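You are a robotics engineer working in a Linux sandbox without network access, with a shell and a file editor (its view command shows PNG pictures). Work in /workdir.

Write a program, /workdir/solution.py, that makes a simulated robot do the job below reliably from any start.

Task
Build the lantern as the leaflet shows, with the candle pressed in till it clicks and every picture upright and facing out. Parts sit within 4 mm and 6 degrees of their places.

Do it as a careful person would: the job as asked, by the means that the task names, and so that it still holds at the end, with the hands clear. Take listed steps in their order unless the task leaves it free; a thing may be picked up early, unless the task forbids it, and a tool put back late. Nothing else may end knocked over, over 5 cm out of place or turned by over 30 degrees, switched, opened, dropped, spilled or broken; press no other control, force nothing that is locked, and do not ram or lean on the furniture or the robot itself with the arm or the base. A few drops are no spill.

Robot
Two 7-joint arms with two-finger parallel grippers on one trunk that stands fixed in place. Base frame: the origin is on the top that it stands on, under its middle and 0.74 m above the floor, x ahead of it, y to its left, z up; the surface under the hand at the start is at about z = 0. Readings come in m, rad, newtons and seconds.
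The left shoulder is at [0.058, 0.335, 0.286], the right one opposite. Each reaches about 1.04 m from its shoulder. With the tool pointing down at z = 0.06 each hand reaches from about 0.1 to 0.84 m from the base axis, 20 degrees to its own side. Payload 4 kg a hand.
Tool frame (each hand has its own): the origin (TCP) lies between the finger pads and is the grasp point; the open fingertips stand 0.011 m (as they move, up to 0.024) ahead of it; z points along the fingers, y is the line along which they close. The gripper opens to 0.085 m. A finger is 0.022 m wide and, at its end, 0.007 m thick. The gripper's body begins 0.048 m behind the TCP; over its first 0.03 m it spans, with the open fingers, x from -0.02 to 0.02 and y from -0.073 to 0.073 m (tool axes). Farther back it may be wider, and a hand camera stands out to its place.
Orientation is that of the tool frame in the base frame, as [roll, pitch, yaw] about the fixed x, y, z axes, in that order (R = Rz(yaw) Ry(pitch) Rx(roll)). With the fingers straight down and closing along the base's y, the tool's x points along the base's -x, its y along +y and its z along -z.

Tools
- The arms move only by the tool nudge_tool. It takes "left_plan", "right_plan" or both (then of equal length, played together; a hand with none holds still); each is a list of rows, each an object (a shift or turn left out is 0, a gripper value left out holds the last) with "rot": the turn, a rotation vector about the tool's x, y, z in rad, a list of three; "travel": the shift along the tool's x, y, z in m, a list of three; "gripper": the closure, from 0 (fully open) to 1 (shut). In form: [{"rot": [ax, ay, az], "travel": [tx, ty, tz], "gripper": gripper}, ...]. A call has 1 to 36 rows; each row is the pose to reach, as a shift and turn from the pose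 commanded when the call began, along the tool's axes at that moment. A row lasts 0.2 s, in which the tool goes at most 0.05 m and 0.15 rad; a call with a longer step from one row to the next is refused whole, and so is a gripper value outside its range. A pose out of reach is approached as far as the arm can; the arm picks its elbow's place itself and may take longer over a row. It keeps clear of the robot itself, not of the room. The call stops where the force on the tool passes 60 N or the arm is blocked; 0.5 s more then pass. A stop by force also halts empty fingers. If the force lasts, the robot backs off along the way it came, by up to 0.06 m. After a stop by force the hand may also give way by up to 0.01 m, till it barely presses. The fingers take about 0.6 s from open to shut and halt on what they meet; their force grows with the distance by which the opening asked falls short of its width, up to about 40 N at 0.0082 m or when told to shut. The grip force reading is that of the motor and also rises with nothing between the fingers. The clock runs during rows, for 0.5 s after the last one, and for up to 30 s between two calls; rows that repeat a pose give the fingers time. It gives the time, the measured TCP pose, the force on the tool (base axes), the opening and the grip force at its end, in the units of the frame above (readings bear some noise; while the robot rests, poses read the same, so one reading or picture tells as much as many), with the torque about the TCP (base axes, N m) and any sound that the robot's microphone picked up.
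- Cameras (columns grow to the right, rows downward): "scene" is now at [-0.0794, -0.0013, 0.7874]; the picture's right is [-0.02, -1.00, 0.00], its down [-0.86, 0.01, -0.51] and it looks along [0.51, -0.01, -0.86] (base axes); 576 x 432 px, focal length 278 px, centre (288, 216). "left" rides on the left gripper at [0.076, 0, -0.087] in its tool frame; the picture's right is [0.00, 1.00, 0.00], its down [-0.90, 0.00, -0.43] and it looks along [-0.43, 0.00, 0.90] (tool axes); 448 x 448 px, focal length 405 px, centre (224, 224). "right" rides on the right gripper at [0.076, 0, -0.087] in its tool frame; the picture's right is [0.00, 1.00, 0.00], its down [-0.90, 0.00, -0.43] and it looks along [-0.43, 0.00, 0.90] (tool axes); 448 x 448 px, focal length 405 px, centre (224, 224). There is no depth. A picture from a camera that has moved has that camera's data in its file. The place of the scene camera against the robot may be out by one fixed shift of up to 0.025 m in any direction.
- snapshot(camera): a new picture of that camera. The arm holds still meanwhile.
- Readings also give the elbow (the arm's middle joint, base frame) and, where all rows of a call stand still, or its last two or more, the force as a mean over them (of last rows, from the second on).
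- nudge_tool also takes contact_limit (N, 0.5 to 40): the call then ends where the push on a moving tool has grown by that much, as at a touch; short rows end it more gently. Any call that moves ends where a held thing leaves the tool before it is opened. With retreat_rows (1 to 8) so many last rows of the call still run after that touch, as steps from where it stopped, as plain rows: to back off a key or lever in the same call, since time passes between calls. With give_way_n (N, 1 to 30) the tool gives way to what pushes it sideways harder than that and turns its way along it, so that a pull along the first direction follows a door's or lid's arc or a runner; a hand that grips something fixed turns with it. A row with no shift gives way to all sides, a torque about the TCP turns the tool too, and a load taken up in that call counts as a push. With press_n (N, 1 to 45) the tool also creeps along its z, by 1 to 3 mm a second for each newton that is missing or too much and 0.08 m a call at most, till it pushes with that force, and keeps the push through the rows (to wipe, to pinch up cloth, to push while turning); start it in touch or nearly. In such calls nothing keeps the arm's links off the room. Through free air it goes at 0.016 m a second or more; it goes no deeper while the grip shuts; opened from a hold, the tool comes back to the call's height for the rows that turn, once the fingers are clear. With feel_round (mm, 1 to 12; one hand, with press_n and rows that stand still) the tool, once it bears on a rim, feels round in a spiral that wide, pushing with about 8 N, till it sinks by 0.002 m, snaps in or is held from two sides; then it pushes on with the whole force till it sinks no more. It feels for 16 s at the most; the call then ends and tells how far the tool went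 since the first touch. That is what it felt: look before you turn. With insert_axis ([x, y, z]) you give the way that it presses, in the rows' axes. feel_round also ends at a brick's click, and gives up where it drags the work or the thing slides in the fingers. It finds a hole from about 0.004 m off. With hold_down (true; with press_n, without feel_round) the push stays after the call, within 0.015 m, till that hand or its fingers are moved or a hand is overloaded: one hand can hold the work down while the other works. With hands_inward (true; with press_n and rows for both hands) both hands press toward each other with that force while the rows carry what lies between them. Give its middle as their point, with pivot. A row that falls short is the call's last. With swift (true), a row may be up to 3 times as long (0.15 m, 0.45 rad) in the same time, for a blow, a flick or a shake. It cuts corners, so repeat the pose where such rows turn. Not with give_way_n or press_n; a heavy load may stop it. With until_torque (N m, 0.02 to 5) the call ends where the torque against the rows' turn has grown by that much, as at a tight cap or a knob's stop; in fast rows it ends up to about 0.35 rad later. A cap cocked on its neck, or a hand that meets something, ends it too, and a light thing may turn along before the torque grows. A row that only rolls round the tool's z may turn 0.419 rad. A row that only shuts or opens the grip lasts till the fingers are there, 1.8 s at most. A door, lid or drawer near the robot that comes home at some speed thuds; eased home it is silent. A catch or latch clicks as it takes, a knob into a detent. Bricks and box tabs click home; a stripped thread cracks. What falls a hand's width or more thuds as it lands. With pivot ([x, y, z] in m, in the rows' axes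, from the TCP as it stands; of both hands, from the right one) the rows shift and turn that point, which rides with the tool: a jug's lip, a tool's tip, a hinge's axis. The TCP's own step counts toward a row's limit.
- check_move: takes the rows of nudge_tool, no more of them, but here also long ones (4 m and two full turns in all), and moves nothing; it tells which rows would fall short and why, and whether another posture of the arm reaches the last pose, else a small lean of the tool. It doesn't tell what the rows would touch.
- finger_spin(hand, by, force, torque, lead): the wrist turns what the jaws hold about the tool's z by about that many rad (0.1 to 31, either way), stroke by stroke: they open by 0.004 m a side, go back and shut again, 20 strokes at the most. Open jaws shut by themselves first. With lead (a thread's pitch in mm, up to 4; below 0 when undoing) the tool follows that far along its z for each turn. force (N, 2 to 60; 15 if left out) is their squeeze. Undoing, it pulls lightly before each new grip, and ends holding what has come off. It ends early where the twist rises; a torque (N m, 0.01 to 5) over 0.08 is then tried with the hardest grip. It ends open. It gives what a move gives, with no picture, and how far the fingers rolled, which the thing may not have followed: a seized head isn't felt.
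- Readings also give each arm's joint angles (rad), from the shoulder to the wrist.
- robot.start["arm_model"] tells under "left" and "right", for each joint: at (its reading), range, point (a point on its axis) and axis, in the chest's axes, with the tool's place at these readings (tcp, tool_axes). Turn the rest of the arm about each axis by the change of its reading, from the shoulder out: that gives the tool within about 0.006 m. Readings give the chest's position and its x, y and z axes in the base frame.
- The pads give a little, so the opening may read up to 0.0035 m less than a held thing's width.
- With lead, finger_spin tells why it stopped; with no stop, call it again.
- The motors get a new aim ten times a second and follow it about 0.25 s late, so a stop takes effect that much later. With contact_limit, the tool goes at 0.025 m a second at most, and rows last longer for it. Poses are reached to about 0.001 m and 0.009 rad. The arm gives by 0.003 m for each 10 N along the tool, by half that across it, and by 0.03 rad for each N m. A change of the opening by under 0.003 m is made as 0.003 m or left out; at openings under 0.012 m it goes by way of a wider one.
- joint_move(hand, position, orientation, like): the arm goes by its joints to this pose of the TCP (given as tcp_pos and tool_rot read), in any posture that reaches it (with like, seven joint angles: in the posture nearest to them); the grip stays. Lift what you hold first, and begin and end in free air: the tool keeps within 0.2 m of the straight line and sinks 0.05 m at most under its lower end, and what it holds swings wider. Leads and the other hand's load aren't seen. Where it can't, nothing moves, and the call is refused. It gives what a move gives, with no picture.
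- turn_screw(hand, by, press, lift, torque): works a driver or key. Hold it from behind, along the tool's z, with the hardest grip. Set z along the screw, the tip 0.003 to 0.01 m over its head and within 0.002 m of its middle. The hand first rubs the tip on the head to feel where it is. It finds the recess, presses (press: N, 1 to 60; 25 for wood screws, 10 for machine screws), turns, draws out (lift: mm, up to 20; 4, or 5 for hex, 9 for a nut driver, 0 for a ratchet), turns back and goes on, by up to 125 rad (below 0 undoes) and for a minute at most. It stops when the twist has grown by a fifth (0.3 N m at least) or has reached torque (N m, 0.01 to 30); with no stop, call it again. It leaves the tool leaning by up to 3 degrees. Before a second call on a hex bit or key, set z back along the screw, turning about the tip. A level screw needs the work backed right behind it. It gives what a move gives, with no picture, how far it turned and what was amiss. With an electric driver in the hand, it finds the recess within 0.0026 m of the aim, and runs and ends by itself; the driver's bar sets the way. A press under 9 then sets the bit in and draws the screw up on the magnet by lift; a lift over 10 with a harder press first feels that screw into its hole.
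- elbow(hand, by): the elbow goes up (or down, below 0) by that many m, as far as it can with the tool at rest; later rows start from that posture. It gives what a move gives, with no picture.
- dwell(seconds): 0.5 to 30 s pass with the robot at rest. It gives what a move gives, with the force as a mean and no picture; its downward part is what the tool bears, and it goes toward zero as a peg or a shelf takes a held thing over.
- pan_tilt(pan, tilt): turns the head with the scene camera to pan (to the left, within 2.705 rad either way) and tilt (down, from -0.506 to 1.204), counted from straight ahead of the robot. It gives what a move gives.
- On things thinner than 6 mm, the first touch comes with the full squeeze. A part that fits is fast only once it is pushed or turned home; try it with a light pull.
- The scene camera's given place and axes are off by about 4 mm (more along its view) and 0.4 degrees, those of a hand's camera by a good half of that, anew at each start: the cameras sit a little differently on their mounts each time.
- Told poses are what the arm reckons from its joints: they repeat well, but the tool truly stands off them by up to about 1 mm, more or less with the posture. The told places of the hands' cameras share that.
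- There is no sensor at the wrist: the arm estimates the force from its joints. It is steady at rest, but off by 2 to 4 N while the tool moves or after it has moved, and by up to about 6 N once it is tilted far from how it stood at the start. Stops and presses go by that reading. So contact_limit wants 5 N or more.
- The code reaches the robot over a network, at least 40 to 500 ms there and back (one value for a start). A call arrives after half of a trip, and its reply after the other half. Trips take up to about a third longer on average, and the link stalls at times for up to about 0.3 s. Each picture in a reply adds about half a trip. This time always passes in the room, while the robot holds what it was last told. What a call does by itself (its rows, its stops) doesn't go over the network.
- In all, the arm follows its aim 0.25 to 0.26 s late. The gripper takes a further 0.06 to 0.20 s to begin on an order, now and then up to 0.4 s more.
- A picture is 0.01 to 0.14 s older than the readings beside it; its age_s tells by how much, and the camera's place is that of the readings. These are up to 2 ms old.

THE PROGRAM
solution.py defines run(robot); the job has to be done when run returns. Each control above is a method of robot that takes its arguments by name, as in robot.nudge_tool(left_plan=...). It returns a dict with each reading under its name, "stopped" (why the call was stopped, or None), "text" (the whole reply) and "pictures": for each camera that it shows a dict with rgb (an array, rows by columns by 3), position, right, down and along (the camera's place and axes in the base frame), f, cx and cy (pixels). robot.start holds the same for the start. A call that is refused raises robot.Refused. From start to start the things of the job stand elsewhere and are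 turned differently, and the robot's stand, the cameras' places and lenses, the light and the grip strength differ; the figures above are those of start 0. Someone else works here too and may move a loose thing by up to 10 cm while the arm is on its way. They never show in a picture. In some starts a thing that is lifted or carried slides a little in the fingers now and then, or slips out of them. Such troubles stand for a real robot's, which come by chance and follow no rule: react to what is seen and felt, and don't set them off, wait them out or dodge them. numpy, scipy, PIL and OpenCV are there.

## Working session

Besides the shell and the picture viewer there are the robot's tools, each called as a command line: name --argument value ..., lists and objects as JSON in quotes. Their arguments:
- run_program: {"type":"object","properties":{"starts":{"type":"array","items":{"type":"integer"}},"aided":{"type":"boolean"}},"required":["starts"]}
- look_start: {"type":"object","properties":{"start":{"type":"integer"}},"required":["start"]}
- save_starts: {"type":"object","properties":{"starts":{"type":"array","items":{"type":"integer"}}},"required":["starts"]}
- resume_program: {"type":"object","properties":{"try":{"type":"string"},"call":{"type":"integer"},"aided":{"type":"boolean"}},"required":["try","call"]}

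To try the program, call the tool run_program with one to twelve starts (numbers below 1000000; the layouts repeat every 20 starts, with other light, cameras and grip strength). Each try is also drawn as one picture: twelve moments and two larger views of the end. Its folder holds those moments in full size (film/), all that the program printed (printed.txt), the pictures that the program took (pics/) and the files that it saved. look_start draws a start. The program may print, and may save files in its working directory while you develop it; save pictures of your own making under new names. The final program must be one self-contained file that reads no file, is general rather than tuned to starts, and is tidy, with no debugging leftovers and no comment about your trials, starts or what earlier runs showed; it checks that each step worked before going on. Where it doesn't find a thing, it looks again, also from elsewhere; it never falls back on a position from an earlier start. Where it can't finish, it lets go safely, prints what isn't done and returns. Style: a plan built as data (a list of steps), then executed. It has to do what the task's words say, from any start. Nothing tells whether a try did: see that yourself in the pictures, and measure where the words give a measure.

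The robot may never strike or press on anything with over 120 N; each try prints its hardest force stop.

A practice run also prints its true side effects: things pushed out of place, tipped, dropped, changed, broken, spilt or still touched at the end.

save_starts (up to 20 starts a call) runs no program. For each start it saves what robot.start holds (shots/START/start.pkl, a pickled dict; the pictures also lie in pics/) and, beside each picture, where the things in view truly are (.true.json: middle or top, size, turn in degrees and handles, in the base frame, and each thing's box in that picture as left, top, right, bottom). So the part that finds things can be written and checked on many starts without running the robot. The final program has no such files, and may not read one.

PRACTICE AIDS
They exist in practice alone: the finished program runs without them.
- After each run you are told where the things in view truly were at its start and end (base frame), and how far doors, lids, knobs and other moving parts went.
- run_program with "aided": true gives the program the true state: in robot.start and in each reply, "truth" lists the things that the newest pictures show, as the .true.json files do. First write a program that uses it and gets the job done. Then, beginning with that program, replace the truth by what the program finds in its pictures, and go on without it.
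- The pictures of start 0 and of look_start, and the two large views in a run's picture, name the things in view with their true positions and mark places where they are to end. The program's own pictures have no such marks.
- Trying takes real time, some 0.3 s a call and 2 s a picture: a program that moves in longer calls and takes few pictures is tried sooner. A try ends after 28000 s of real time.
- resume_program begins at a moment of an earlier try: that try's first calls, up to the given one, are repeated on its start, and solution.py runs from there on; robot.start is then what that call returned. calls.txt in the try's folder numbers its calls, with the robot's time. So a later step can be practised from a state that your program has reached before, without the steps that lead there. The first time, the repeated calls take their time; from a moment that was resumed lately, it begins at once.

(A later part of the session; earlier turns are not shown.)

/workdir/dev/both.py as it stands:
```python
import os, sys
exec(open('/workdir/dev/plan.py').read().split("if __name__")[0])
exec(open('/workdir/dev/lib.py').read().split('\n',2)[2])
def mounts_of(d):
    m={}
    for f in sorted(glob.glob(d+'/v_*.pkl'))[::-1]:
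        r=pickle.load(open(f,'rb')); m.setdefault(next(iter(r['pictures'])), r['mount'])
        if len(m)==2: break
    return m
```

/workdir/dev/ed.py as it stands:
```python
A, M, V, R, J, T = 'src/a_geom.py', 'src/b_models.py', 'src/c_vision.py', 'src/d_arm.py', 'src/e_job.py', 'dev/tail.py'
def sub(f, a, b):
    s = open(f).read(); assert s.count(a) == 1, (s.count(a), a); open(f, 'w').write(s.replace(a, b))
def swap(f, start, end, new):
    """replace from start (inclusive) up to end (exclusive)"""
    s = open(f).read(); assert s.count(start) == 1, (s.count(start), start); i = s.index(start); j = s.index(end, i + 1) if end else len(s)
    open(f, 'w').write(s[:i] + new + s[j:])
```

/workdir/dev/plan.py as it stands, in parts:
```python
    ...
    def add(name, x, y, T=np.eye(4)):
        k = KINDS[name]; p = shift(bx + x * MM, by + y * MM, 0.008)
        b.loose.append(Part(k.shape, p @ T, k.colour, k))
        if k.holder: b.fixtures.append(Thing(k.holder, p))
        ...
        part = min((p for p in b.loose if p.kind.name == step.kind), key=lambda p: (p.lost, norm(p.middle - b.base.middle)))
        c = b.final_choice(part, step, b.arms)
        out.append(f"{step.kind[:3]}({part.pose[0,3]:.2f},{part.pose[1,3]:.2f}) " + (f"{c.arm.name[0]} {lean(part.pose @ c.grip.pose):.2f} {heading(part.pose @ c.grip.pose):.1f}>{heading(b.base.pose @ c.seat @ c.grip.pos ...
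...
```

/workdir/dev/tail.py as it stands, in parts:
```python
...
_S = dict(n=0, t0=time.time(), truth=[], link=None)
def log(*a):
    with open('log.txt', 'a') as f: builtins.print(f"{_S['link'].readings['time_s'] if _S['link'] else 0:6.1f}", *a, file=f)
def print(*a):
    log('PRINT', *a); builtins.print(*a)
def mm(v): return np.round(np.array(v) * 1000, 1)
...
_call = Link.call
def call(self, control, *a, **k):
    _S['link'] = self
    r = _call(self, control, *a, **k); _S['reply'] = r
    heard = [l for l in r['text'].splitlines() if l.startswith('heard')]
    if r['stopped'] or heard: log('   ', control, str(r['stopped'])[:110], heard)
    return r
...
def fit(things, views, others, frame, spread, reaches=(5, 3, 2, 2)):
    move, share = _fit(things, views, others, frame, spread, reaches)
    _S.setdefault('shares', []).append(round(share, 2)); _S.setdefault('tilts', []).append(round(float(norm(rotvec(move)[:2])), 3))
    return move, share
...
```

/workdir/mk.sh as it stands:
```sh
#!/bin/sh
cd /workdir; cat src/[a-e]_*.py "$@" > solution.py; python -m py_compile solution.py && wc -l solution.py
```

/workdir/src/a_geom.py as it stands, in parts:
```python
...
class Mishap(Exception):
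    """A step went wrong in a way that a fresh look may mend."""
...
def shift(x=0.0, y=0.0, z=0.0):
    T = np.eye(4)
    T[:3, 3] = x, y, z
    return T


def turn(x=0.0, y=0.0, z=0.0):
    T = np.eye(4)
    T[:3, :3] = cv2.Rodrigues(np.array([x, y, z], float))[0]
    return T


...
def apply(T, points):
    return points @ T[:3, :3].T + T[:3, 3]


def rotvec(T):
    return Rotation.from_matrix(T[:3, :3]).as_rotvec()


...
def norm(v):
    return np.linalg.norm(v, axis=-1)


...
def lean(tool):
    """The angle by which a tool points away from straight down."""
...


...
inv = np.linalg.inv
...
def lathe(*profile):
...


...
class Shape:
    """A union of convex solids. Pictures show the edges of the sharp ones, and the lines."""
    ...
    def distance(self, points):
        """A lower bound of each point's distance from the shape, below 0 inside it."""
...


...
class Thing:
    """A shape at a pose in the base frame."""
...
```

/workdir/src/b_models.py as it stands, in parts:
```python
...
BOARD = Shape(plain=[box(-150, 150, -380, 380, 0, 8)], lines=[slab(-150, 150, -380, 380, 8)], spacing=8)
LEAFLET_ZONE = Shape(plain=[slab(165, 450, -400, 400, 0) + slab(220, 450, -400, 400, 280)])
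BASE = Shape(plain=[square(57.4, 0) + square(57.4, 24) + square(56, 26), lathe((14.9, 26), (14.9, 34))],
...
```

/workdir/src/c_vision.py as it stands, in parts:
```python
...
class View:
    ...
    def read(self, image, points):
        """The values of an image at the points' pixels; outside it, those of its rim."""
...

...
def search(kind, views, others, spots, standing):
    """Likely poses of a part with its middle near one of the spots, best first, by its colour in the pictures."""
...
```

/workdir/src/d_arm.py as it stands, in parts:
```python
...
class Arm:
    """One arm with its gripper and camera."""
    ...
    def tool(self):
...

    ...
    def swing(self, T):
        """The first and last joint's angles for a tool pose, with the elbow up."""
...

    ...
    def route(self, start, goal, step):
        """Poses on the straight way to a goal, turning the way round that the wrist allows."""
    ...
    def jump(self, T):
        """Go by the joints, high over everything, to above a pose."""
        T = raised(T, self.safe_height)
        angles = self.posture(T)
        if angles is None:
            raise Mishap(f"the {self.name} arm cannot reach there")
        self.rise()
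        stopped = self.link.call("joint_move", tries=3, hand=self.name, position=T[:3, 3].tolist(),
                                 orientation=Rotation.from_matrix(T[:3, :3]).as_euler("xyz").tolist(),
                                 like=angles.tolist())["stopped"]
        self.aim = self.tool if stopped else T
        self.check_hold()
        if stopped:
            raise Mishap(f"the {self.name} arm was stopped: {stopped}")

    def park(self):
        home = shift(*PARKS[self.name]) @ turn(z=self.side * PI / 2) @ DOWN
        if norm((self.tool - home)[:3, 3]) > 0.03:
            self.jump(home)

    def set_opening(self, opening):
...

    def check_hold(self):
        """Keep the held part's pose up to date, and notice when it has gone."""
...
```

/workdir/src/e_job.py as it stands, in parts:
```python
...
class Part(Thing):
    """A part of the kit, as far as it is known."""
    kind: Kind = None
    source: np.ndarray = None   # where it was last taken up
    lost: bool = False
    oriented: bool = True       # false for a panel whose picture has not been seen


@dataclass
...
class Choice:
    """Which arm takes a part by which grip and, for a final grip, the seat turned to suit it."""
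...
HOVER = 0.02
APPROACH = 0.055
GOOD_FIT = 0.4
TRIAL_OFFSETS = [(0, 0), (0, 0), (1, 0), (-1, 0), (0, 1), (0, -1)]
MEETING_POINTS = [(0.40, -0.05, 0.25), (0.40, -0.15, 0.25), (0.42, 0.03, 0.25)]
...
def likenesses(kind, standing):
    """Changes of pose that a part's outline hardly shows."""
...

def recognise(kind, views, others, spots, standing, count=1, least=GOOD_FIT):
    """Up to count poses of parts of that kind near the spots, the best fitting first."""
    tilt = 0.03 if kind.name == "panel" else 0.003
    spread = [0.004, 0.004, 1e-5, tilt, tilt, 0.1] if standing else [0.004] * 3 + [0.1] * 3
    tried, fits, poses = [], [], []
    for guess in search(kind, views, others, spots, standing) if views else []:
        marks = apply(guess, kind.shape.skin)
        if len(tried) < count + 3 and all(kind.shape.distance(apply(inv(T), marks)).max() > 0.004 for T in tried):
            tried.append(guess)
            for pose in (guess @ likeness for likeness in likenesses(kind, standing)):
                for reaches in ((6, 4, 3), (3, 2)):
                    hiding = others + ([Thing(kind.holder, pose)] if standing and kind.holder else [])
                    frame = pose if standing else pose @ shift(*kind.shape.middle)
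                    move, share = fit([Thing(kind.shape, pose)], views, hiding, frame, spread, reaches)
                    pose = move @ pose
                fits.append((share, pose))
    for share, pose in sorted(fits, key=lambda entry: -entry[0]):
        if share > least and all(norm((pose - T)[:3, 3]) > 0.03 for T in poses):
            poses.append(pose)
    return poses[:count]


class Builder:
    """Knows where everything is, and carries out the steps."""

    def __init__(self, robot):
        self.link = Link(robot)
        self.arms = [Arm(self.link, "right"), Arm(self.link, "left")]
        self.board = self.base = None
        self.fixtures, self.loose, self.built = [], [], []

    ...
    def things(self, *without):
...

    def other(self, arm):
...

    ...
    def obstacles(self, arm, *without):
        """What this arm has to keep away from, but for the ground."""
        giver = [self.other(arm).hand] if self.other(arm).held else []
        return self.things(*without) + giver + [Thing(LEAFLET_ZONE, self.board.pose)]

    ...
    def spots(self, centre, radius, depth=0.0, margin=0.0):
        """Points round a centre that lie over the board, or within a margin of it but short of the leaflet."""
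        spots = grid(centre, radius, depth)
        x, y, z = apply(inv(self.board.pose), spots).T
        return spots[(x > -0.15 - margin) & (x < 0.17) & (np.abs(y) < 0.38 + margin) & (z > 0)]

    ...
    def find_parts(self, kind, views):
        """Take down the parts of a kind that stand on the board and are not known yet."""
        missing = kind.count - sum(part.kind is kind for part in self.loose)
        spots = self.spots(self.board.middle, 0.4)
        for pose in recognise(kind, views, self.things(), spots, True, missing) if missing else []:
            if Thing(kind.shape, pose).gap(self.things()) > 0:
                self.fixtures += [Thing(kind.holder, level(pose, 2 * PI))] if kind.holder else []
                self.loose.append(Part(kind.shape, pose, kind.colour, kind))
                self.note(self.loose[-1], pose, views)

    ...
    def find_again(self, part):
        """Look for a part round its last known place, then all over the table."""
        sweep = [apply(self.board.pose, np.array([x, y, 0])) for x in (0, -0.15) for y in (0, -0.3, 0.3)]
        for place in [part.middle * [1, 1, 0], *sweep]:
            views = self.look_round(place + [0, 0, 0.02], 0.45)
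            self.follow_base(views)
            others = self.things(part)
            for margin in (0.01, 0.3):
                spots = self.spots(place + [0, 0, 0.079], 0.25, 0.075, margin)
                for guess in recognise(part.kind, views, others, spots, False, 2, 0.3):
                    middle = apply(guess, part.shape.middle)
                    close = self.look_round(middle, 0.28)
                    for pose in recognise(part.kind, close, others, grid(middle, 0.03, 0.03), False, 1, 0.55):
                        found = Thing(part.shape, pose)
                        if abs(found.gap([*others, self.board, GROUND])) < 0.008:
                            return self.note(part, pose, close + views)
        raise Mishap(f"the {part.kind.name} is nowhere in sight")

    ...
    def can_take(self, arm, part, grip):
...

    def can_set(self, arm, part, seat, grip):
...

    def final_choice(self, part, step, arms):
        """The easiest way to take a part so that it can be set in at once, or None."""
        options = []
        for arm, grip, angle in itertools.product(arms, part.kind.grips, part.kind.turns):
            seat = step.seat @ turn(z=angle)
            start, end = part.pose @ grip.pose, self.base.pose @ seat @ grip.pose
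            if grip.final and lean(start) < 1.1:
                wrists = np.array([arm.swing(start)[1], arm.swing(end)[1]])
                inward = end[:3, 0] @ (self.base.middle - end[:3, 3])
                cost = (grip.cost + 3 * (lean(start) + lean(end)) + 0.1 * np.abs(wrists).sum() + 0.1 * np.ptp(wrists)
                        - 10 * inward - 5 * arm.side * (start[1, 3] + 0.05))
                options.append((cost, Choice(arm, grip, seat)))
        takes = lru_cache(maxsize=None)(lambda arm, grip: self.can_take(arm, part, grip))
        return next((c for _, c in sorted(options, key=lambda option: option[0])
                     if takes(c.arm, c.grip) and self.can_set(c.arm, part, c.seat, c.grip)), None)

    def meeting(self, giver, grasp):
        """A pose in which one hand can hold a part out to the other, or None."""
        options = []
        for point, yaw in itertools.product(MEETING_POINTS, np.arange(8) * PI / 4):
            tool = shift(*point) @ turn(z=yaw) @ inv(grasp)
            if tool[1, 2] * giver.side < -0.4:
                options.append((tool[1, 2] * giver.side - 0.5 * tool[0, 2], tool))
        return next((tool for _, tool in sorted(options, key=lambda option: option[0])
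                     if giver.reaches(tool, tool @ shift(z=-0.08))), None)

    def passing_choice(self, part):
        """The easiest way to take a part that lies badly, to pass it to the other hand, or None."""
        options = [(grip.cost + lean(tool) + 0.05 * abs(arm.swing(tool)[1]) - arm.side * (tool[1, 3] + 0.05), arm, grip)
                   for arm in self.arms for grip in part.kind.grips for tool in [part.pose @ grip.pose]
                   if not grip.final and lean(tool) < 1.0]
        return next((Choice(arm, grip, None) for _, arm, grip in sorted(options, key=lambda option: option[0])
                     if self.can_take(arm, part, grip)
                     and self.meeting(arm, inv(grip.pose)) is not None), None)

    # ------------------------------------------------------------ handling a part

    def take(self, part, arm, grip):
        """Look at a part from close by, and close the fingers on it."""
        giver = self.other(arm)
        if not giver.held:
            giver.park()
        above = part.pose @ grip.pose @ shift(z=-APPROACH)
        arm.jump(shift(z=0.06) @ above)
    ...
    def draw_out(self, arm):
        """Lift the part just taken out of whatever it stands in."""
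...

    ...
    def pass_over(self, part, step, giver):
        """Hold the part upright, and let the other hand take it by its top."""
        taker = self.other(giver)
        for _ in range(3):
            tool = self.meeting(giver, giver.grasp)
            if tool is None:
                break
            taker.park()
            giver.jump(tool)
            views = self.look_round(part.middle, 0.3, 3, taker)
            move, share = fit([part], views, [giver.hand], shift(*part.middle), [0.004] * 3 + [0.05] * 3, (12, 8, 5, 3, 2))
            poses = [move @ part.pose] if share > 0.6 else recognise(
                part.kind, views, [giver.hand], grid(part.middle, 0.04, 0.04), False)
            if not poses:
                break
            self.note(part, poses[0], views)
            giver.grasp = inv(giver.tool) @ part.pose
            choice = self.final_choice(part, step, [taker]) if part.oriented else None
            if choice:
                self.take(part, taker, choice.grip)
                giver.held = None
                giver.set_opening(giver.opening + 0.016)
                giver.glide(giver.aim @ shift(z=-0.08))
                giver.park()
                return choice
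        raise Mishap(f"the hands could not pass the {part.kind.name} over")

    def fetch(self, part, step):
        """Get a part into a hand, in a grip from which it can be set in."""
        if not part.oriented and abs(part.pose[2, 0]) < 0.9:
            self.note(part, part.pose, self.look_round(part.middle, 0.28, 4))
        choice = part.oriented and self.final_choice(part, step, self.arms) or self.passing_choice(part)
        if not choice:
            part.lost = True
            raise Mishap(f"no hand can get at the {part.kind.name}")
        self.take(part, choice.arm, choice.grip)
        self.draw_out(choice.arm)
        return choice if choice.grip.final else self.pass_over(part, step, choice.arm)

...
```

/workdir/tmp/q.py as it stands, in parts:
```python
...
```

```bash
cd /workdir; cat > tmp/e.py <<'E'
exec(open('dev/ed.py').read())
sub(M, "LEAFLET_ZONE =", """TRUNK = Thing(Shape(plain=[lathe((95, 0), (95, 850))]
                    + [np.add(lathe((65, 0), (65, 360)), (58, y, 0)) for y in (-335, 335)]), np.eye(4))
LEAFLET_ZONE =""")
sub(J, "return self.things(*without) + giver + [Thing(LEAFLET_ZONE, self.board.pose)]",
       "return self.things(*without) + giver + [TRUNK, Thing(LEAFLET_ZONE, self.board.pose)]")
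swap(R, "        stopped = self.link.call(\"joint_move\"", "    def park", '''        try:
            stopped = self.link.call("joint_move", tries=2, hand=self.name, position=T[:3, 3].tolist(),
                                     orientation=Rotation.from_matrix(T[:3, :3]).as_euler("xyz").tolist(),
                                     like=angles.tolist())["stopped"]
        except Mishap:
            return self.glide(T)
        self.aim = self.tool if stopped else T
        self.check_hold()
        if stopped:
            raise Mishap(f"the {self.name} arm was stopped: {stopped}")

''')
sub(R, '"""Go by the joints, high over everything, to above a pose."""', '"""Go to above a pose, high over everything: by the joints, or else in a straight line."""')
swap(J, "def recognise(", "class Builder", '''def refine(kind, guess, views, others, standing):
    """The share of its edges found and the pose of a part, fitted from a guess."""
    tilt = 0.03 if kind.name == "panel" else 0.003
    spread = [0.004, 0.004, 1e-5, tilt, tilt, 0.1] if standing else [0.004] * 3 + [0.1] * 3
    fits = []
    for pose in (guess @ likeness for likeness in likenesses(kind, standing)):
        for reaches in ((6, 4, 3), (3, 2)):
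            hiding = others + ([Thing(kind.holder, pose)] if standing and kind.holder else [])
            frame = pose if standing else pose @ shift(*kind.shape.middle)
            move, share = fit([Thing(kind.shape, pose)], views, hiding, frame, spread, reaches)
            pose = move @ pose
        fits.append((share, pose))
    return max(fits, key=lambda entry: entry[0])


def recognise(kind, views, others, spots, standing, count=1, least=GOOD_FIT):
    """Up to count poses of parts of that kind near the spots, the best fitting first."""
    def near(T, poses):
        return [P for P in poses if norm(apply(T, kind.shape.middle) - apply(P, kind.shape.middle)) < 0.03]

    tried, fits, poses = [], [], []
    for guess in search(kind, views, others, spots, standing) if views else []:
        rivals, marks = near(guess, tried), apply(guess, kind.shape.skin)
        if (len(tried) < count + 5 and len(rivals) < 4
                and not near(guess, [pose for share, pose in fits if share > (0.6 if standing else 0.8)])
                and all(kind.shape.distance(apply(inv(T), marks)).max() > 0.004 for T in rivals)):
            tried.append(guess)
            fits.append(refine(kind, guess, views, others, standing))
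    for share, pose in sorted(fits, key=lambda entry: -entry[0]):
        if share > least and not near(pose, poses):
            poses.append(pose)
    return poses[:count]


''')
sub(J, """        spots = self.spots(self.board.middle, 0.4)
        for pose in recognise(kind, views, self.things(), spots, True, missing) if missing else []:""",
"""        spots = self.spots(self.board.middle, 0.4)
        for pose in recognise(kind, views, self.things(), spots, True, missing, 0.5) if missing else []:""")
sub(J, "(x > -0.15 - margin) & (x < 0.17) & (np.abs(y) < 0.38 + margin)", "(x > -0.14 - margin) & (x < min(0.14 + margin, 0.18)) & (np.abs(y) < 0.37 + margin)")
sub(J, "for margin in (0.01, 0.3):", "for margin in (0.02, 0.3):")
swap(J, "    def final_choice(", "    def meeting(", '''    def choose(self, part, step, arms):
        """The easiest way to take a part, or None. With both arms free, one may pass it to the other."""
        options = []
        for arm, grip in itertools.product(arms, part.kind.grips):
            start = part.pose @ grip.pose
            if lean(start) > 1.1:
                continue
            wrist = arm.swing(start)[1]
            failures = sum(a is arm and norm(apply(T, WRIST) - apply(start, WRIST)) < 0.08 and T[:3, 0] @ start[:3, 0] > 0
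                           for a, T in part.failures)
            cost = grip.cost + 3 * lean(start) + 0.1 * abs(wrist) - 5 * arm.side * (start[1, 3] + 0.05) + 3 * failures
            if not grip.final and len(arms) > 1:
                options.append((cost + 6, Choice(arm, grip, None)))
            for angle in part.kind.turns if grip.final and part.oriented else ():
                seat = step.seat @ turn(z=angle)
                end = self.base.pose @ seat @ grip.pose
                inward = end[:3, 0] @ (self.base.middle - end[:3, 3])
                turned = abs(arm.swing(end)[1]) + abs(arm.swing(end)[1] - wrist)
                options.append((cost + 3 * lean(end) + 0.1 * turned - 10 * inward, Choice(arm, grip, seat)))
        takes = lru_cache(maxsize=None)(lambda arm, grip: self.can_take(arm, part, grip))
        for _, choice in sorted(options, key=lambda option: option[0]):
            arm, grip = choice.arm, choice.grip
            if takes(arm, grip) and (self.can_set(arm, part, choice.seat, grip) if grip.final
                                     else self.meeting(arm, inv(grip.pose)) is not None):
                return choice
        return None

''')
swap(J, "    def passing_choice(", "    # ------------------------------------------------------------ handling", "")
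sub(J, "choice = self.final_choice(part, step, [taker]) if part.oriented else None", "choice = self.choose(part, step, [taker])")
sub(J, "choice = part.oriented and self.final_choice(part, step, self.arms) or self.passing_choice(part)", "choice = self.choose(part, step, self.arms)")
sub(J, """        self.take(part, choice.arm, choice.grip)
        self.draw_out(choice.arm)
""", """        part.failures += ((choice.arm, part.pose @ choice.grip.pose),)
        self.take(part, choice.arm, choice.grip)
        part.failures = ()
        self.draw_out(choice.arm)
""")
sub(J, """    oriented: bool = True       # false for a panel whose picture has not been seen
""", """    oriented: bool = True       # false for a panel whose picture has not been seen
    failures: tuple = ()        # arms and tool poses with which it could not be taken
""")
sub(J, "APPROACH = 0.055\n", "APPROACH = 0.055\nWRIST = np.array([0.0, 0.0, -0.31])\n")
sub('dev/plan.py', "b.final_choice(", "b.choose(")
sub(T, "    r = _call(self, control, *a, **k); _S['reply'] = r\n", """    try: r = _call(self, control, *a, **k)
    except Mishap as m:
        log('    REFUSED', str(m)[:250], k.get('position', '')); raise
    _S['reply'] = r
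    short = [l for l in r['text'].splitlines() if 'short' in l or 'reach' in l]
    if short: log('    SHORT', short[0][:250])
""")
E
python tmp/e.py; python dev/plan.py
cat > dev/hook.py <<'E'

# ======== dev only: forced drops ========
_rng = None
_carry = Builder.carry
def carry(self, arm, goal):
    global _rng
    if _rng is None: _rng = np.random.default_rng(int(self.link.robot.start['pictures']['scene']['rgb'].sum()) + SEED)
    part = arm.held; name = part.kind.name
    if sys._getframe(1).f_code.co_name == 'set_in' and DROPS.get(name, 0) > 0 and not getattr(part, 'dropped', False):
        DROPS[name] -= 1; part.dropped = True; _S['drop'] = _rng.uniform(0.0, 1.05)
    return _carry(self, arm, goal)
Builder.carry = carry
_glide = Arm.glide
def glide(self, goal, step=0.03):
    if _S.get('drop') is not None and self.held and norm((goal - self.aim)[:2, 3]) > 0.02:
        poses = self.route(self.aim, goal, step); k = int(_S['drop'] * len(poses)); _S['drop'] = None
        poses = (poses + [poses[-1]] * 4)[:k + 2]
        rows = [{"travel": m[:3, 3].tolist(), "rot": rotvec(m).tolist()} for m in (inv(self.aim) @ T for T in poses)]
        rows[k]['gripper'] = float(1 - min((self.opening + 0.007) / 0.085, 1))
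        self.link.call('nudge_tool', **{self.name + '_plan': rows[:36]}); self.aim = self.tool
        self.link.call('dwell', seconds=0.5)
        self.set_opening(0.0)
        log('DROP', self.held.kind.name, 'row', k, 'at', mm(self.tool[:3, 3]), self.opening)
        self.check_hold()
    return _glide(self, goal, step)
Arm.glide = glide
E
cat > dev/cfg.py <<'E'
SEED = 0
DROPS = dict(candle=1, post=2, panel=2, roof=1)
E
./mk.sh dev/tail.py dev/cfg.py dev/hook.py; sed -i '1,2d' tmp/q.py 2>/dev/null; true
```

```text
0.345 -0.04 4 can(0.26,0.10) l 0.00 1.6>1.6 | pos(0.27,0.23) l 0.00 3.1>3.1 | pos(0.39,0.23) l 0.00 1.6>-0.0 | pos(0.27,0.30) l 0.12 3.1>1.6 | pos(0.39,0.30) l 0.00 3.1>1.6 | pan(0.39,-0.20) r 0.03 1.6>-1.6 | pan(0.26,-0.20) r 0.03 -1.6>3.1 | pan(0.39,-0.33) r 0.03 1.6>-3.1 | pan(0.26,-0.33) r 0.40 -1.6>-1.6 | roo(0.41,0.12) l 0.00 3.1>3.1
0.345 0.01 3 can(0.26,0.15) l 0.00 3.1>2.4 | pos(0.27,0.28) l 0.12 3.1>3.1 | pos(0.39,0.28) l 0.00 1.6>-0.0 | pos(0.27,0.35) l 0.12 3.1>1.6 | pos(0.39,0.35) l 0.00 3.1>1.6 | pan(0.39,-0.15) r 0.03 1.6>-1.6 | pan(0.26,-0.15) r 0.03 -1.6>3.1 | pan(0.39,-0.28) r 0.03 1.6>-3.1 | pan(0.26,-0.28) r 0.12 -1.6>-1.6 | roo(0.41,0.17) l 0.00 3.1>3.1
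0.345 -0.14 3 can(0.26,0.00) l 0.00 1.6>1.6 | pos(0.27,0.12) l 0.00 3.1>3.1 | pos(0.39,0.12) l 0.00 1.6>-0.0 | pos(0.27,0.20) l 0.00 1.6>1.6 | pos(0.39,0.20) l 0.00 3.1>1.6 | pan(0.39,-0.30) r 0.03 1.6>-1.6 | pan(0.26,-0.30) r 0.25 -1.6>3.1 | pan(0.39,-0.43) r 0.03 1.6>-3.1 | pan(0.26,-0.43) r 0.03 -1.6>-1.6 | roo(0.41,0.02) l 0.00 1.6>1.6
0.345 -0.09 2 can(0.26,0.05) l 0.00 1.6>1.6 | pos(0.27,0.18) l 0.00 3.1>3.1 | pos(0.39,0.18) l 0.00 1.6>-0.0 | pos(0.27,0.25) l 0.00 3.1>1.6 | pos(0.39,0.25) l 0.00 3.1>1.6 | pan(0.39,-0.25) r 0.03 1.6>-1.6 | pan(0.26,-0.25) r 0.03 -1.6>3.1 | pan(0.39,-0.38) r 0.03 1.6>-3.1 | pan(0.26,-0.38) r 0.12 1.6>1.6 | roo(0.41,0.07) l 0.00 1.6>1.6
0.295 -0.04 5 can(0.21,0.10) l 0.00 1.6>1.6 | pos(0.22,0.23) l 0.12 3.1>3.1 | pos(0.34,0.23) l 0.00 1.6>-0.0 | pos(0.22,0.30) l 0.25 3.1>1.6 | pos(0.34,0.30) l 0.00 3.1>1.6 | pan(0.34,-0.20) r 0.03 1.6>-1.6 | pan(0.21,-0.20) r 0.12 -1.6>3.1 | pan(0.34,-0.33) r 0.03 1.6>-3.1 | pan(0.21,-0.33) l 0.03 1.6>1.6 | roo(0.36,0.12) l 0.00 1.6>1.6
1464 solution.py
```

```bash
cd /workdir; cat >> dev/hook.py <<'E'
ATTEMPTS = 5
_perform = Builder.perform
def perform(self, step):
    part = min((p for p in self.loose if p.kind.name == step.kind), key=lambda p: (p.lost, norm(p.middle - self.base.middle)))
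    try: _perform(self, step)
    except Stuck as s:
        print('SKIP', s)
        if step.kind == 'post': raise
        self.loose.remove(part); self.fixtures.append(Thing(part.shape, part.pose, part.colour))
Builder.perform = perform
E
cat > dev/cfg.py <<'E'
SEED = 0
DROPS = dict(candle=1, post=0, panel=4, roof=1)
E
./mk.sh dev/tail.py dev/cfg.py dev/hook.py
```

```text
1474 solution.py
```

run_program --starts '[1,2,3,5]' --aided true

```text
start 1: the program ran to its end; ended at 2354 s after 790 calls; force stops 0; side effects: none; picture: runs/016_start1/film.png
truly, at the start (base frame, m): grooved post middle [0.275, 0.275, 0.062], turned -90.0 degrees; grooved post middle [0.275, 0.35, 0.062], turned -90.0 degrees; grooved post middle [0.395, 0.275, 0.062], turned -90.0 degrees; grooved post middle [0.395, 0.35, 0.062], turned -90.0 degrees; picture panel middle [0.266, -0.15, 0.052], turned -90.0 degrees; picture panel middle [0.267, -0.275, 0.052], turned -90.0 degrees; picture panel middle [0.396, -0.15, 0.052], turned -90.0 degrees; picture panel middle [0.397, -0.275, 0.052], turned -90.0 degrees; lantern roof middle [0.415, 0.17, 0.042], turned -90.0 degrees; electric candle middle [0.26, 0.15, 0.035], turned -90.0 degrees; lantern leaflet middle [0.633, -0.027, 0.133], turned -90.0 degrees; lantern base middle [0.335, 0.01, 0.025], turned -90.0 degrees; lantern kit board middle [0.345, 0.01, 0.013], turned -90.0 degrees
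truly, at the end (base frame, m): grooved post middle [0.293, 0.053, 0.07], turned -179.0 degrees; grooved post middle [0.293, -0.032, 0.07], turned -90.0 degrees; grooved post middle [0.377, 0.053, 0.07], turned 180.0 degrees; picture panel middle [0.329, 0.027, 0.069], turned -155.0 degrees; picture panel middle [0.265, -0.275, 0.052], turned -90.0 degrees; picture panel middle [0.401, 0.006, 0.048], turned 20.0 degrees; picture panel middle [0.403, -0.073, 0.024], turned 95.0 degrees; lantern roof middle [0.336, 0.01, 0.15], turned -90.0 degrees; lantern base middle [0.335, 0.011, 0.025], turned -90.0 degrees; lantern kit board middle [0.345, 0.01, 0.013], turned -90.0 degrees; lantern leaflet middle [0.633, -0.027, 0.133], turned -90.0 degrees
candle: the candle slipped out of the left hand.
back panel: the panel slipped out of the right hand.
back panel: no hand can get at the panel.
back panel: no hand can get at the panel.
back panel: no hand can get at the panel.
back panel: no hand can get at the panel.
SKIP back panel failed 5 times
left panel: the panel slipped out of the right hand.
left panel: no hand can get at the panel.
left panel: no hand can get at the panel.
left panel: no hand can get at the panel.
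left panel: no hand can get at the panel.
SKIP left panel failed 5 times
right panel: the panel slipped out of the right hand.
right panel: the hands could not pass the panel over.
While clearing the hands, the left arm cannot reach there.
right panel: the right arm was stopped: stopped (left hand): the held thing left the tool; the commanded pose is now the measured one.
While clearing the hands, the panel slipped out of the left hand.
right panel: no hand can get at the panel.
right panel: no hand can get at the panel.
SKIP right panel failed 5 times
front panel: no hand can get at the panel.
front panel: no hand can get at the panel.
front panel: no hand can get at the panel.
front panel: no hand can get at the panel.
front panel: no hand can get at the panel.
SKIP front panel failed 5 times
roof: the roof slipped out of the left hand.
roof: the roof is nowhere in sight.
The lantern is built.

start 2: the program ran to its end; ended at 1488 s after 560 calls; force stops 0; side effects: none; picture: runs/016_start2/film.png
truly, at the start (base frame, m): grooved post middle [0.225, 0.225, 0.062], turned -90.0 degrees; grooved post middle [0.225, 0.3, 0.062], turned -90.0 degrees; grooved post middle [0.345, 0.225, 0.062], turned -90.0 degrees; grooved post middle [0.345, 0.3, 0.062], turned -90.0 degrees; picture panel middle [0.216, -0.2, 0.052], turned -90.0 degrees; picture panel middle [0.216, -0.325, 0.052], turned -90.0 degrees; picture panel middle [0.346, -0.2, 0.052], turned -90.0 degrees; picture panel middle [0.346, -0.325, 0.052], turned -90.0 degrees; lantern roof middle [0.365, 0.12, 0.042], turned -90.0 degrees; electric candle middle [0.21, 0.1, 0.035], turned -90.0 degrees; lantern leaflet middle [0.583, -0.061, 0.133], turned -88.0 degrees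; lantern base middle [0.285, -0.04, 0.025], turned -90.0 degrees; lantern kit board middle [0.295, -0.04, 0.013], turned -90.0 degrees
truly, at the end (base frame, m): grooved post middle [0.243, -0.082, 0.07], turned -90.0 degrees; grooved post middle [0.327, 0.002, 0.07], turned -180.0 degrees; grooved post middle [0.327, -0.082, 0.07], turned -180.0 degrees; grooved post middle [0.243, 0.002, 0.07], turned 180.0 degrees; picture panel middle [0.284, 0.002, 0.078], turned 180.0 degrees; picture panel middle [0.291, 0.066, 0.01], turned -86.0 degrees; picture panel middle [0.34, -0.15, 0.021], turned 12.0 degrees; picture panel middle [0.24, -0.098, 0.045], turned 90.0 degrees; lantern roof middle [0.284, 0.127, 0.036], turned 102.0 degrees; electric candle middle [0.365, -0.249, 0.027], turned -18.0 degrees; lantern base middle [0.285, -0.04, 0.025], turned -90.0 degrees; lantern kit board middle [0.295, -0.04, 0.013], turned -90.0 degrees; lantern leaflet middle [0.584, -0.061, 0.133], turned -88.0 degrees
candle: the candle slipped out of the left hand.
candle: the hands could not pass the candle over.
candle: no hand can get at the candle.
candle: no hand can get at the candle.
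candle: no hand can get at the candle.
SKIP candle failed 5 times
back panel: the panel slipped out of the right hand.
back panel: the fingers missed the panel.
back panel: the fingers missed the panel.
back panel: the fingers missed the panel.
back panel: the fingers missed the panel.
SKIP back panel failed 5 times
left panel: the panel slipped out of the right hand.
right panel: the panel slipped out of the right hand.
right panel: no hand can get at the panel.
right panel: no hand can get at the panel.
right panel: no hand can get at the panel.
right panel: no hand can get at the panel.
SKIP right panel failed 5 times
front panel: the left arm fell short: out of reach.
While clearing the hands, the left arm fell short: out of reach.
front panel: the left arm cannot reach there.
While clearing the hands, the left arm fell short: out of reach.
front panel: the left arm cannot reach there.
While clearing the hands, the left arm fell short: out of reach.
front panel: the left arm fell short: out of reach.
While clearing the hands, the left arm fell short: out of reach.
front panel: the left arm cannot reach there.
While clearing the hands, the left arm fell short: out of reach.
SKIP front panel failed 5 times
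roof: the left arm fell short: out of reach.
While clearing the hands, the left arm fell short: out of reach.
roof: the left arm fell short: out of reach.
While clearing the hands, the left arm fell short: out of reach.
roof: the right arm fell short: out of reach.
While clearing the hands, the left arm fell short: out of reach.
roof: the right arm fell short: out of reach.
While clearing the hands, the left arm fell short: out of reach.
roof: the roof slipped out of the left hand.
SKIP roof failed 5 times
The lantern is built.

start 3: the program ran to its end; ended at 4123 s after 1393 calls; force stops 0; side effects: none; picture: runs/016_start3/film.png
truly, at the start (base frame, m): grooved post middle [0.275, 0.125, 0.062], turned -90.0 degrees; grooved post middle [0.275, 0.2, 0.062], turned -90.0 degrees; grooved post middle [0.395, 0.125, 0.062], turned -90.0 degrees; grooved post middle [0.395, 0.2, 0.062], turned -90.0 degrees; picture panel middle [0.266, -0.3, 0.052], turned -90.0 degrees; picture panel middle [0.266, -0.425, 0.052], turned -90.0 degrees; picture panel middle [0.396, -0.3, 0.052], turned -90.0 degrees; picture panel middle [0.396, -0.425, 0.052], turned -90.0 degrees; lantern roof middle [0.415, 0.02, 0.042], turned -90.0 degrees; electric candle middle [0.26, 0.0, 0.035], turned -90.0 degrees; lantern leaflet middle [0.638, -0.144, 0.133], turned -90.0 degrees; lantern base middle [0.335, -0.14, 0.025], turned -90.0 degrees; lantern kit board middle [0.345, -0.14, 0.013], turned -90.0 degrees
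truly, at the end (base frame, m): grooved post middle [0.289, -0.183, 0.07], turned -90.0 degrees; grooved post middle [0.29, -0.099, 0.07], turned 180.0 degrees; grooved post middle [0.373, -0.183, 0.07], turned 180.0 degrees; grooved post middle [0.374, -0.099, 0.07], turned 180.0 degrees; picture panel middle [0.347, -0.284, 0.017], turned -52.0 degrees; picture panel middle [0.289, -0.141, 0.078], turned -90.0 degrees; picture panel middle [0.489, -0.138, 0.01], turned -141.0 degrees; picture panel middle [0.394, -0.614, 0.044], turned 90.0 degrees; lantern roof middle [0.372, 0.022, 0.036], turned 96.0 degrees; electric candle middle [0.332, -0.141, 0.061], turned 171.0 degrees
candle: the candle slipped out of the left hand.
back panel: the panel slipped out of the right hand.
back panel: no hand can get at the panel.
back panel: no hand can get at the panel.
back panel: no hand can get at the panel.
back panel: no hand can get at the panel.
SKIP back panel failed 5 times
left panel: the panel slipped out of the right hand.
left panel: the panel slipped out of the left hand.
left panel: the hands could not pass the panel over.
left panel: the hands could not pass the panel over.
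left panel: the hands could not pass the panel over.
SKIP left panel failed 5 times
right panel: the panel slipped out of the right hand.
right panel: the panel is nowhere in sight.
right panel: the panel is nowhere in sight.
right panel: the panel is nowhere in sight.
right panel: the panel is nowhere in sight.
SKIP right panel failed 5 times
front panel: the panel slipped out of the right hand.
front panel: it does not sit as it should.
roof: the roof slipped out of the left hand.
roof: no hand can get at the roof.
roof: no hand can get at the roof.
roof: no hand can get at the roof.
roof: no hand can get at the roof.
SKIP roof failed 5 times
The lantern is built.

start 5: the program ran to its end; ended at 1138 s after 431 calls; force stops 0; side effects: lantern panel2 is still touched; picture: runs/016_start5/film.png
truly, at the start (base frame, m): grooved post middle [0.225, 0.225, 0.062], turned -90.0 degrees; grooved post middle [0.225, 0.3, 0.062], turned -90.0 degrees; grooved post middle [0.345, 0.225, 0.062], turned -90.0 degrees; grooved post middle [0.345, 0.3, 0.062], turned -90.0 degrees; picture panel middle [0.216, -0.2, 0.052], turned -90.0 degrees; picture panel middle [0.216, -0.325, 0.052], turned -90.0 degrees; picture panel middle [0.346, -0.2, 0.052], turned -90.0 degrees; picture panel middle [0.346, -0.325, 0.052], turned -90.0 degrees; lantern roof middle [0.365, 0.12, 0.042], turned -90.0 degrees; electric candle middle [0.21, 0.1, 0.035], turned -90.0 degrees; lantern leaflet middle [0.559, -0.098, 0.133], turned -90.0 degrees; lantern base middle [0.285, -0.04, 0.025], turned -90.0 degrees; lantern kit board middle [0.295, -0.04, 0.013], turned -90.0 degrees
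truly, at the end (base frame, m): grooved post middle [0.245, -0.082, 0.07], turned -90.0 degrees; grooved post middle [0.244, 0.002, 0.07], turned -180.0 degrees; picture panel middle [0.216, -0.318, 0.266], turned -90.0 degrees; picture panel middle [0.329, -0.039, 0.078], turned 91.0 degrees; picture panel middle [0.301, -0.102, 0.049], turned -13.0 degrees; lantern roof middle [0.365, 0.12, 0.042], turned -90.0 degrees; electric candle middle [0.287, -0.039, 0.061], turned 155.0 degrees; lantern base middle [0.287, -0.039, 0.025], turned -90.0 degrees; lantern kit board middle [0.295, -0.04, 0.013], turned -90.0 degrees
candle: the candle slipped out of the left hand.
back panel: the panel slipped out of the right hand.
left panel: the panel slipped out of the right hand.
right panel: the panel slipped out of the right hand.
right panel: no hand can get at the panel.
right panel: no hand can get at the panel.
right panel: no hand can get at the panel.
right panel: no hand can get at the panel.
SKIP right panel failed 5 times
front panel: the left arm fell short: out of reach.
While clearing the hands, the left arm fell short: out of reach.
front panel: the left arm cannot reach there.
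While clearing the hands, the left arm fell short: out of reach.
front panel: the left arm cannot reach there.
While clearing the hands, the left arm fell short: out of reach.
front panel: the left arm fell short: out of reach.
While clearing the hands, the left arm fell short: out of reach.
front panel: the left arm cannot reach there.
While clearing the hands, the left arm fell short: out of reach.
SKIP front panel failed 5 times
roof: the left arm fell short: out of reach.
While clearing the hands, the left arm fell short: out of reach.
roof: the left arm fell short: out of reach.
While clearing the hands, the left arm fell short: out of reach.
roof: the right arm fell short: out of reach.
While clearing the hands, the left arm fell short: out of reach.
roof: the right arm fell short: out of reach.
While clearing the hands, the left arm fell short: out of reach.
roof: the left arm fell short: out of reach.
While clearing the hands, the left arm cannot reach there.
SKIP roof failed 5 times
The lantern is built.
```

```bash
cd /workdir; cat > dev/lg.sh <<'E'
#!/bin/sh
# filtered log
grep -v "grasp\|  base\|part \|calib\|motif\|force on the tool\|seat \|set \|take post" /workdir/runs/$1*/log.txt | sed 's/the commanded pose is now the measured one//; s/true-est/t-e/; s/  */ /g' | cut -c1-${2:-190}
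E
chmod +x dev/lg.sh; dev/lg.sh 016_start1
```

```text
 106.6 board [344.9 10.1 -1.4] r[-0.001 -0.001 -0.004]
 146.3 take candle left 016 [0.78, 0.78] head -3.14 lean 0.0 final w 0.038 21.9 [261.4 150.3 9. ] r[-0.001 0.001 -0. ] | t-e [-1.5 -0.4 -0. ] tilt 0 yaw -90.0
 153.7 DROP candle row 5 at [336.8 10.4 91.7] 0.0
 153.7 PRINT candle: the candle slipped out of the left hand.
 396.8 found candle 045 0.87 [325.1 36.4 34.6] r[-0.041 -0.012 0. ] up [-0.01 0.04 1. ] x [1. 0. 0.01] True | t-e [-1.8 -0.5 -0.6] tilt 3 yaw -118.0 224
 414.1 take candle left 046 [0.73, 0.73] head 1.57 lean 0.04 final w 0.038 22.2 [325. 36.1 35. ] r[-0.04 -0.016 0.002] | t-e [-1.6 -0.2 -0.9] tilt 3 yaw -118.0
 422.5 nudge_tool None ['heard: snap']
 577.5 take panel right 071 [0.83, 0.83] head 1.57 lean 0.03 final w 0.0028 16.7 [ 394.4 -150.4 8.1] r[0.052 0.001 3.14 ] | t-e [ 1.1 0.4 -0.1] tilt 2 yaw -90.0
 588.0 DROP panel row 18 at [382.1 -20.6 222. ] 0.0
 588.0 PRINT back panel: the panel slipped out of the right hand.
 691.3 found panel 084 0.77 [404.1 -31.1 42.2] r[-1.409 -0.357 -0.315] up [-0.06 0.99 0.12] x [ 0.91 -0. 0.42] True | t-e [-1.6 -5.4 -0.6] tilt 83 yaw 18.0 120
 691.3 PRINT back panel: no hand can get at the panel.
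 742.3 found panel 090 0.72 [402.1 -36.9 47. ] r[-1.407 -0.363 -0.325] up [-0.05 0.99 0.12] x [ 0.9 -0.01 0.43] True | t-e [ 0.3 0.3 -5.5] tilt 83 yaw 18.0 56
 742.3 PRINT back panel: no hand can get at the panel.
 794.2 found panel 096 0.81 [404.3 -36.1 41.1] r[-1.406 -0.354 -0.315] up [-0.05 0.99 0.13] x [ 0.91 -0.01 0.42] True | t-e [-1.9 -0.5 0.3] tilt 83 yaw 18.0 54
 794.2 PRINT back panel: no hand can get at the panel.
 845.5 found panel 102 0.84 [404.1 -36.2 41.6] r[-1.409 -0.357 -0.315] up [-0.06 0.99 0.12] x [ 0.91 -0. 0.42] True | t-e [-1.7 -0.4 -0.1] tilt 83 yaw 18.0 56
 845.5 PRINT back panel: no hand can get at the panel.
 854.9 PRINT SKIP back panel failed 5 times
 872.5 take panel right 103 [0.86, 0.86] head -1.57 lean 0.03 final w 0.0028 17.5 [ 263.8 -150.2 8.1] r[ 0.058 -0.002 3.14 ] | t-e [ 1.6 0.3 -0.1] tilt 2 yaw -90.0
 878.9 nudge_tool None ['heard: thud']
 880.9 DROP panel row 12 at [335.9 52.7 221.9] 0.0
 880.9 PRINT left panel: the panel slipped out of the right hand.
 957.2 found panel 114 0.79 [318.5 51.5 34.2] r[ 0.665 -0.426 1.919] up [ 0.26 -0.56 0.79] x [-0.33 0.71 0.62] True | t-e [-2. 0.3 0.2] tilt 38 yaw -155.0 60
 957.2 PRINT left panel: no hand can get at the panel.
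1098.1 found panel 130 0.8 [318.6 51.6 34.6] r[ 0.664 -0.427 1.918] up [ 0.26 -0.56 0.79] x [-0.33 0.71 0.62] True | t-e [-2. 0.2 -0.1] tilt 38 yaw -155.0 129
1098.1 PRINT left panel: no hand can get at the panel.
1238.3 found panel 146 0.81 [318.4 51.3 34.6] r[ 0.664 -0.427 1.918] up [ 0.26 -0.56 0.79] x [-0.33 0.71 0.62] True | t-e [-1.8 0.4 -0.2] tilt 38 yaw -155.0 125
1238.3 PRINT left panel: no hand can get at the panel.
1320.7 found panel 156 0.8 [318. 50.9 35. ] r[ 0.674 -0.409 1.919] up [ 0.27 -0.55 0.79] x [-0.33 0.72 0.62] True | t-e [-2. 0.5 -0.6] tilt 38 yaw -155.0 66
1320.7 PRINT left panel: no hand can get at the panel.
1333.6 PRINT SKIP left panel failed 5 times
1359.0 take panel right 157 [0.88, 0.88] head 1.57 lean 0.12 final w 0.0028 17.0 [ 394.4 -275.5 8.2] r[0.053 0.005 3.139] | t-e [ 1.2 0.3 -0.2] tilt 2 yaw -90.0
1364.2 nudge_tool None ['heard: thud']
1366.2 DROP panel row 4 at [ 369.5 -162.2 221.8] 0.0
1366.2 PRINT right panel: the panel slipped out of the right hand.
1416.6 found panel 164 0.82 [ 369.4 -190.8 30.2] r[-2.165 -0.375 -1.742] up [ 0.89 0.42 -0.19] x [ 0.21 -0.01 0.98] True | t-e [0.5 0.5 0.3] tilt 101 yaw -66.0 58
1455.8 take panel left 165 [0.78, 0.78] head -2.71 lean 0.21 w 0.0744 21.5 [ 371.7 -190. 29.7] r[-2.164 -0.379 -1.742] | t-e [-1.8 -0.5 0.8] tilt 101 yaw -66.0
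1460.0 SHORT left hand out of reach, approached as far as the arm can: row 9 (row 9: joint 6 at its end (1 is at the shoulder); short by 0.006 m and 0.0 rad)
1460.0 REFUSED joint_move was refused: it found no way there; nothing moved [0.4100502185976029, -0.1399497814023971, 0.32]
1460.0 REFUSED joint_move was refused: it found no way there; nothing moved [0.4100502185976029, -0.1399497814023971, 0.32]
1540.0 PRINT right panel: the hands could not pass the panel over.
1552.1 PRINT While clearing the hands, the left arm cannot reach there.
1585.5 take panel right 179 [0.75, 0.75] head -0.79 lean 0.12 final w 0.0028 17.3 [ 399.9 -150.8 276. ] r[-0. 0.006 0.785] | t-e [0.9 0.7 0. ] tilt 0 yaw 135.0
1589.6 joint_move stopped (left hand): the held thing left the tool; []
1589.6 PRINT right panel: the right arm was stopped: stopped (left hand): the held thing left the tool; .
1591.3 joint_move stopped (left hand): the held thing left the tool; []
1591.3 PRINT While clearing the hands, the panel slipped out of the left hand.
1601.1 nudge_tool None ['heard: thud']
1638.4 found panel 185 0.82 [448.3 -68. 24.9] r[ 0.397 -1.534 -0.248] up [-1. -0.09 -0.01] x [ 0.03 -0.4 0.92] False | t-e [-1.5 -0.9 -0.5] tilt 90 yaw 95.0 67
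1638.4 PRINT right panel: no hand can get at the panel.
1664.0 PUT BACK
1718.4 found panel 191 0.84 [360.8 -76.3 24.2] r[0.248 1.556 0.397] up [1. 0.09 0.01] x [-0.03 0.4 -0.92] False | t-e [-1.6 -0.9 -0.6] tilt 90 yaw 95.0 60
1718.4 PRINT right panel: no hand can get at the panel.
1733.3 PRINT SKIP right panel failed 5 times
1733.3 PRINT front panel: no hand can get at the panel.
1785.5 found panel 197 0.88 [ 263.7 -275.2 7.9] r[0.004 0. 3.14 ] up [0. 0. 1.] x [-1. 0. 0.] True | t-e [1.1 0.2 0.1] tilt 0 yaw -90.0 59
1785.5 PRINT front panel: no hand can get at the panel.
1845.9 found panel 203 0.89 [ 263.8 -275.3 7.8] r[0.004 0. 3.14 ] up [0. 0. 1.] x [-1. 0. 0.] True | t-e [1.1 0.3 0.2] tilt 0 yaw -90.0 50
1845.9 PRINT front panel: no hand can get at the panel.
1902.1 found panel 209 0.88 [ 263.9 -275. 8. ] r[ 0.003 -0.003 3.139] up [ 0. -0. 1.] x [-1. 0. 0.] True | t-e [ 1. 0.1 -0. ] tilt 0 yaw -90.0 50
1902.1 PRINT front panel: no hand can get at the panel.
1957.9 found panel 215 0.88 [ 263.8 -275.1 7.9] r[0.004 0. 3.141] up [0. 0. 1.] x [-1. 0. 0.] True | t-e [1.1 0.1 0.1] tilt 0 yaw -90.0 47
1957.9 PRINT front panel: no hand can get at the panel.
1972.3 PRINT SKIP front panel failed 5 times
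1995.7 take roof left 216 [0.77, 0.77] head -3.14 lean 0.0 final w 0.0216 21.3 [416.6 170.8 8.4] r[ 0.003 0.002 -3.139] | t-e [-1.6 -0.8 0.1] tilt 0 yaw -90.0
2003.4 DROP roof row 6 at [333.8 9.6 209.3] 0.0
2003.4 PRINT roof: the roof slipped out of the left hand.
2315.9 PRINT roof: the roof is nowhere in sight.
2345.0 PRINT The lantern is built.
2353.9 real 2560
```

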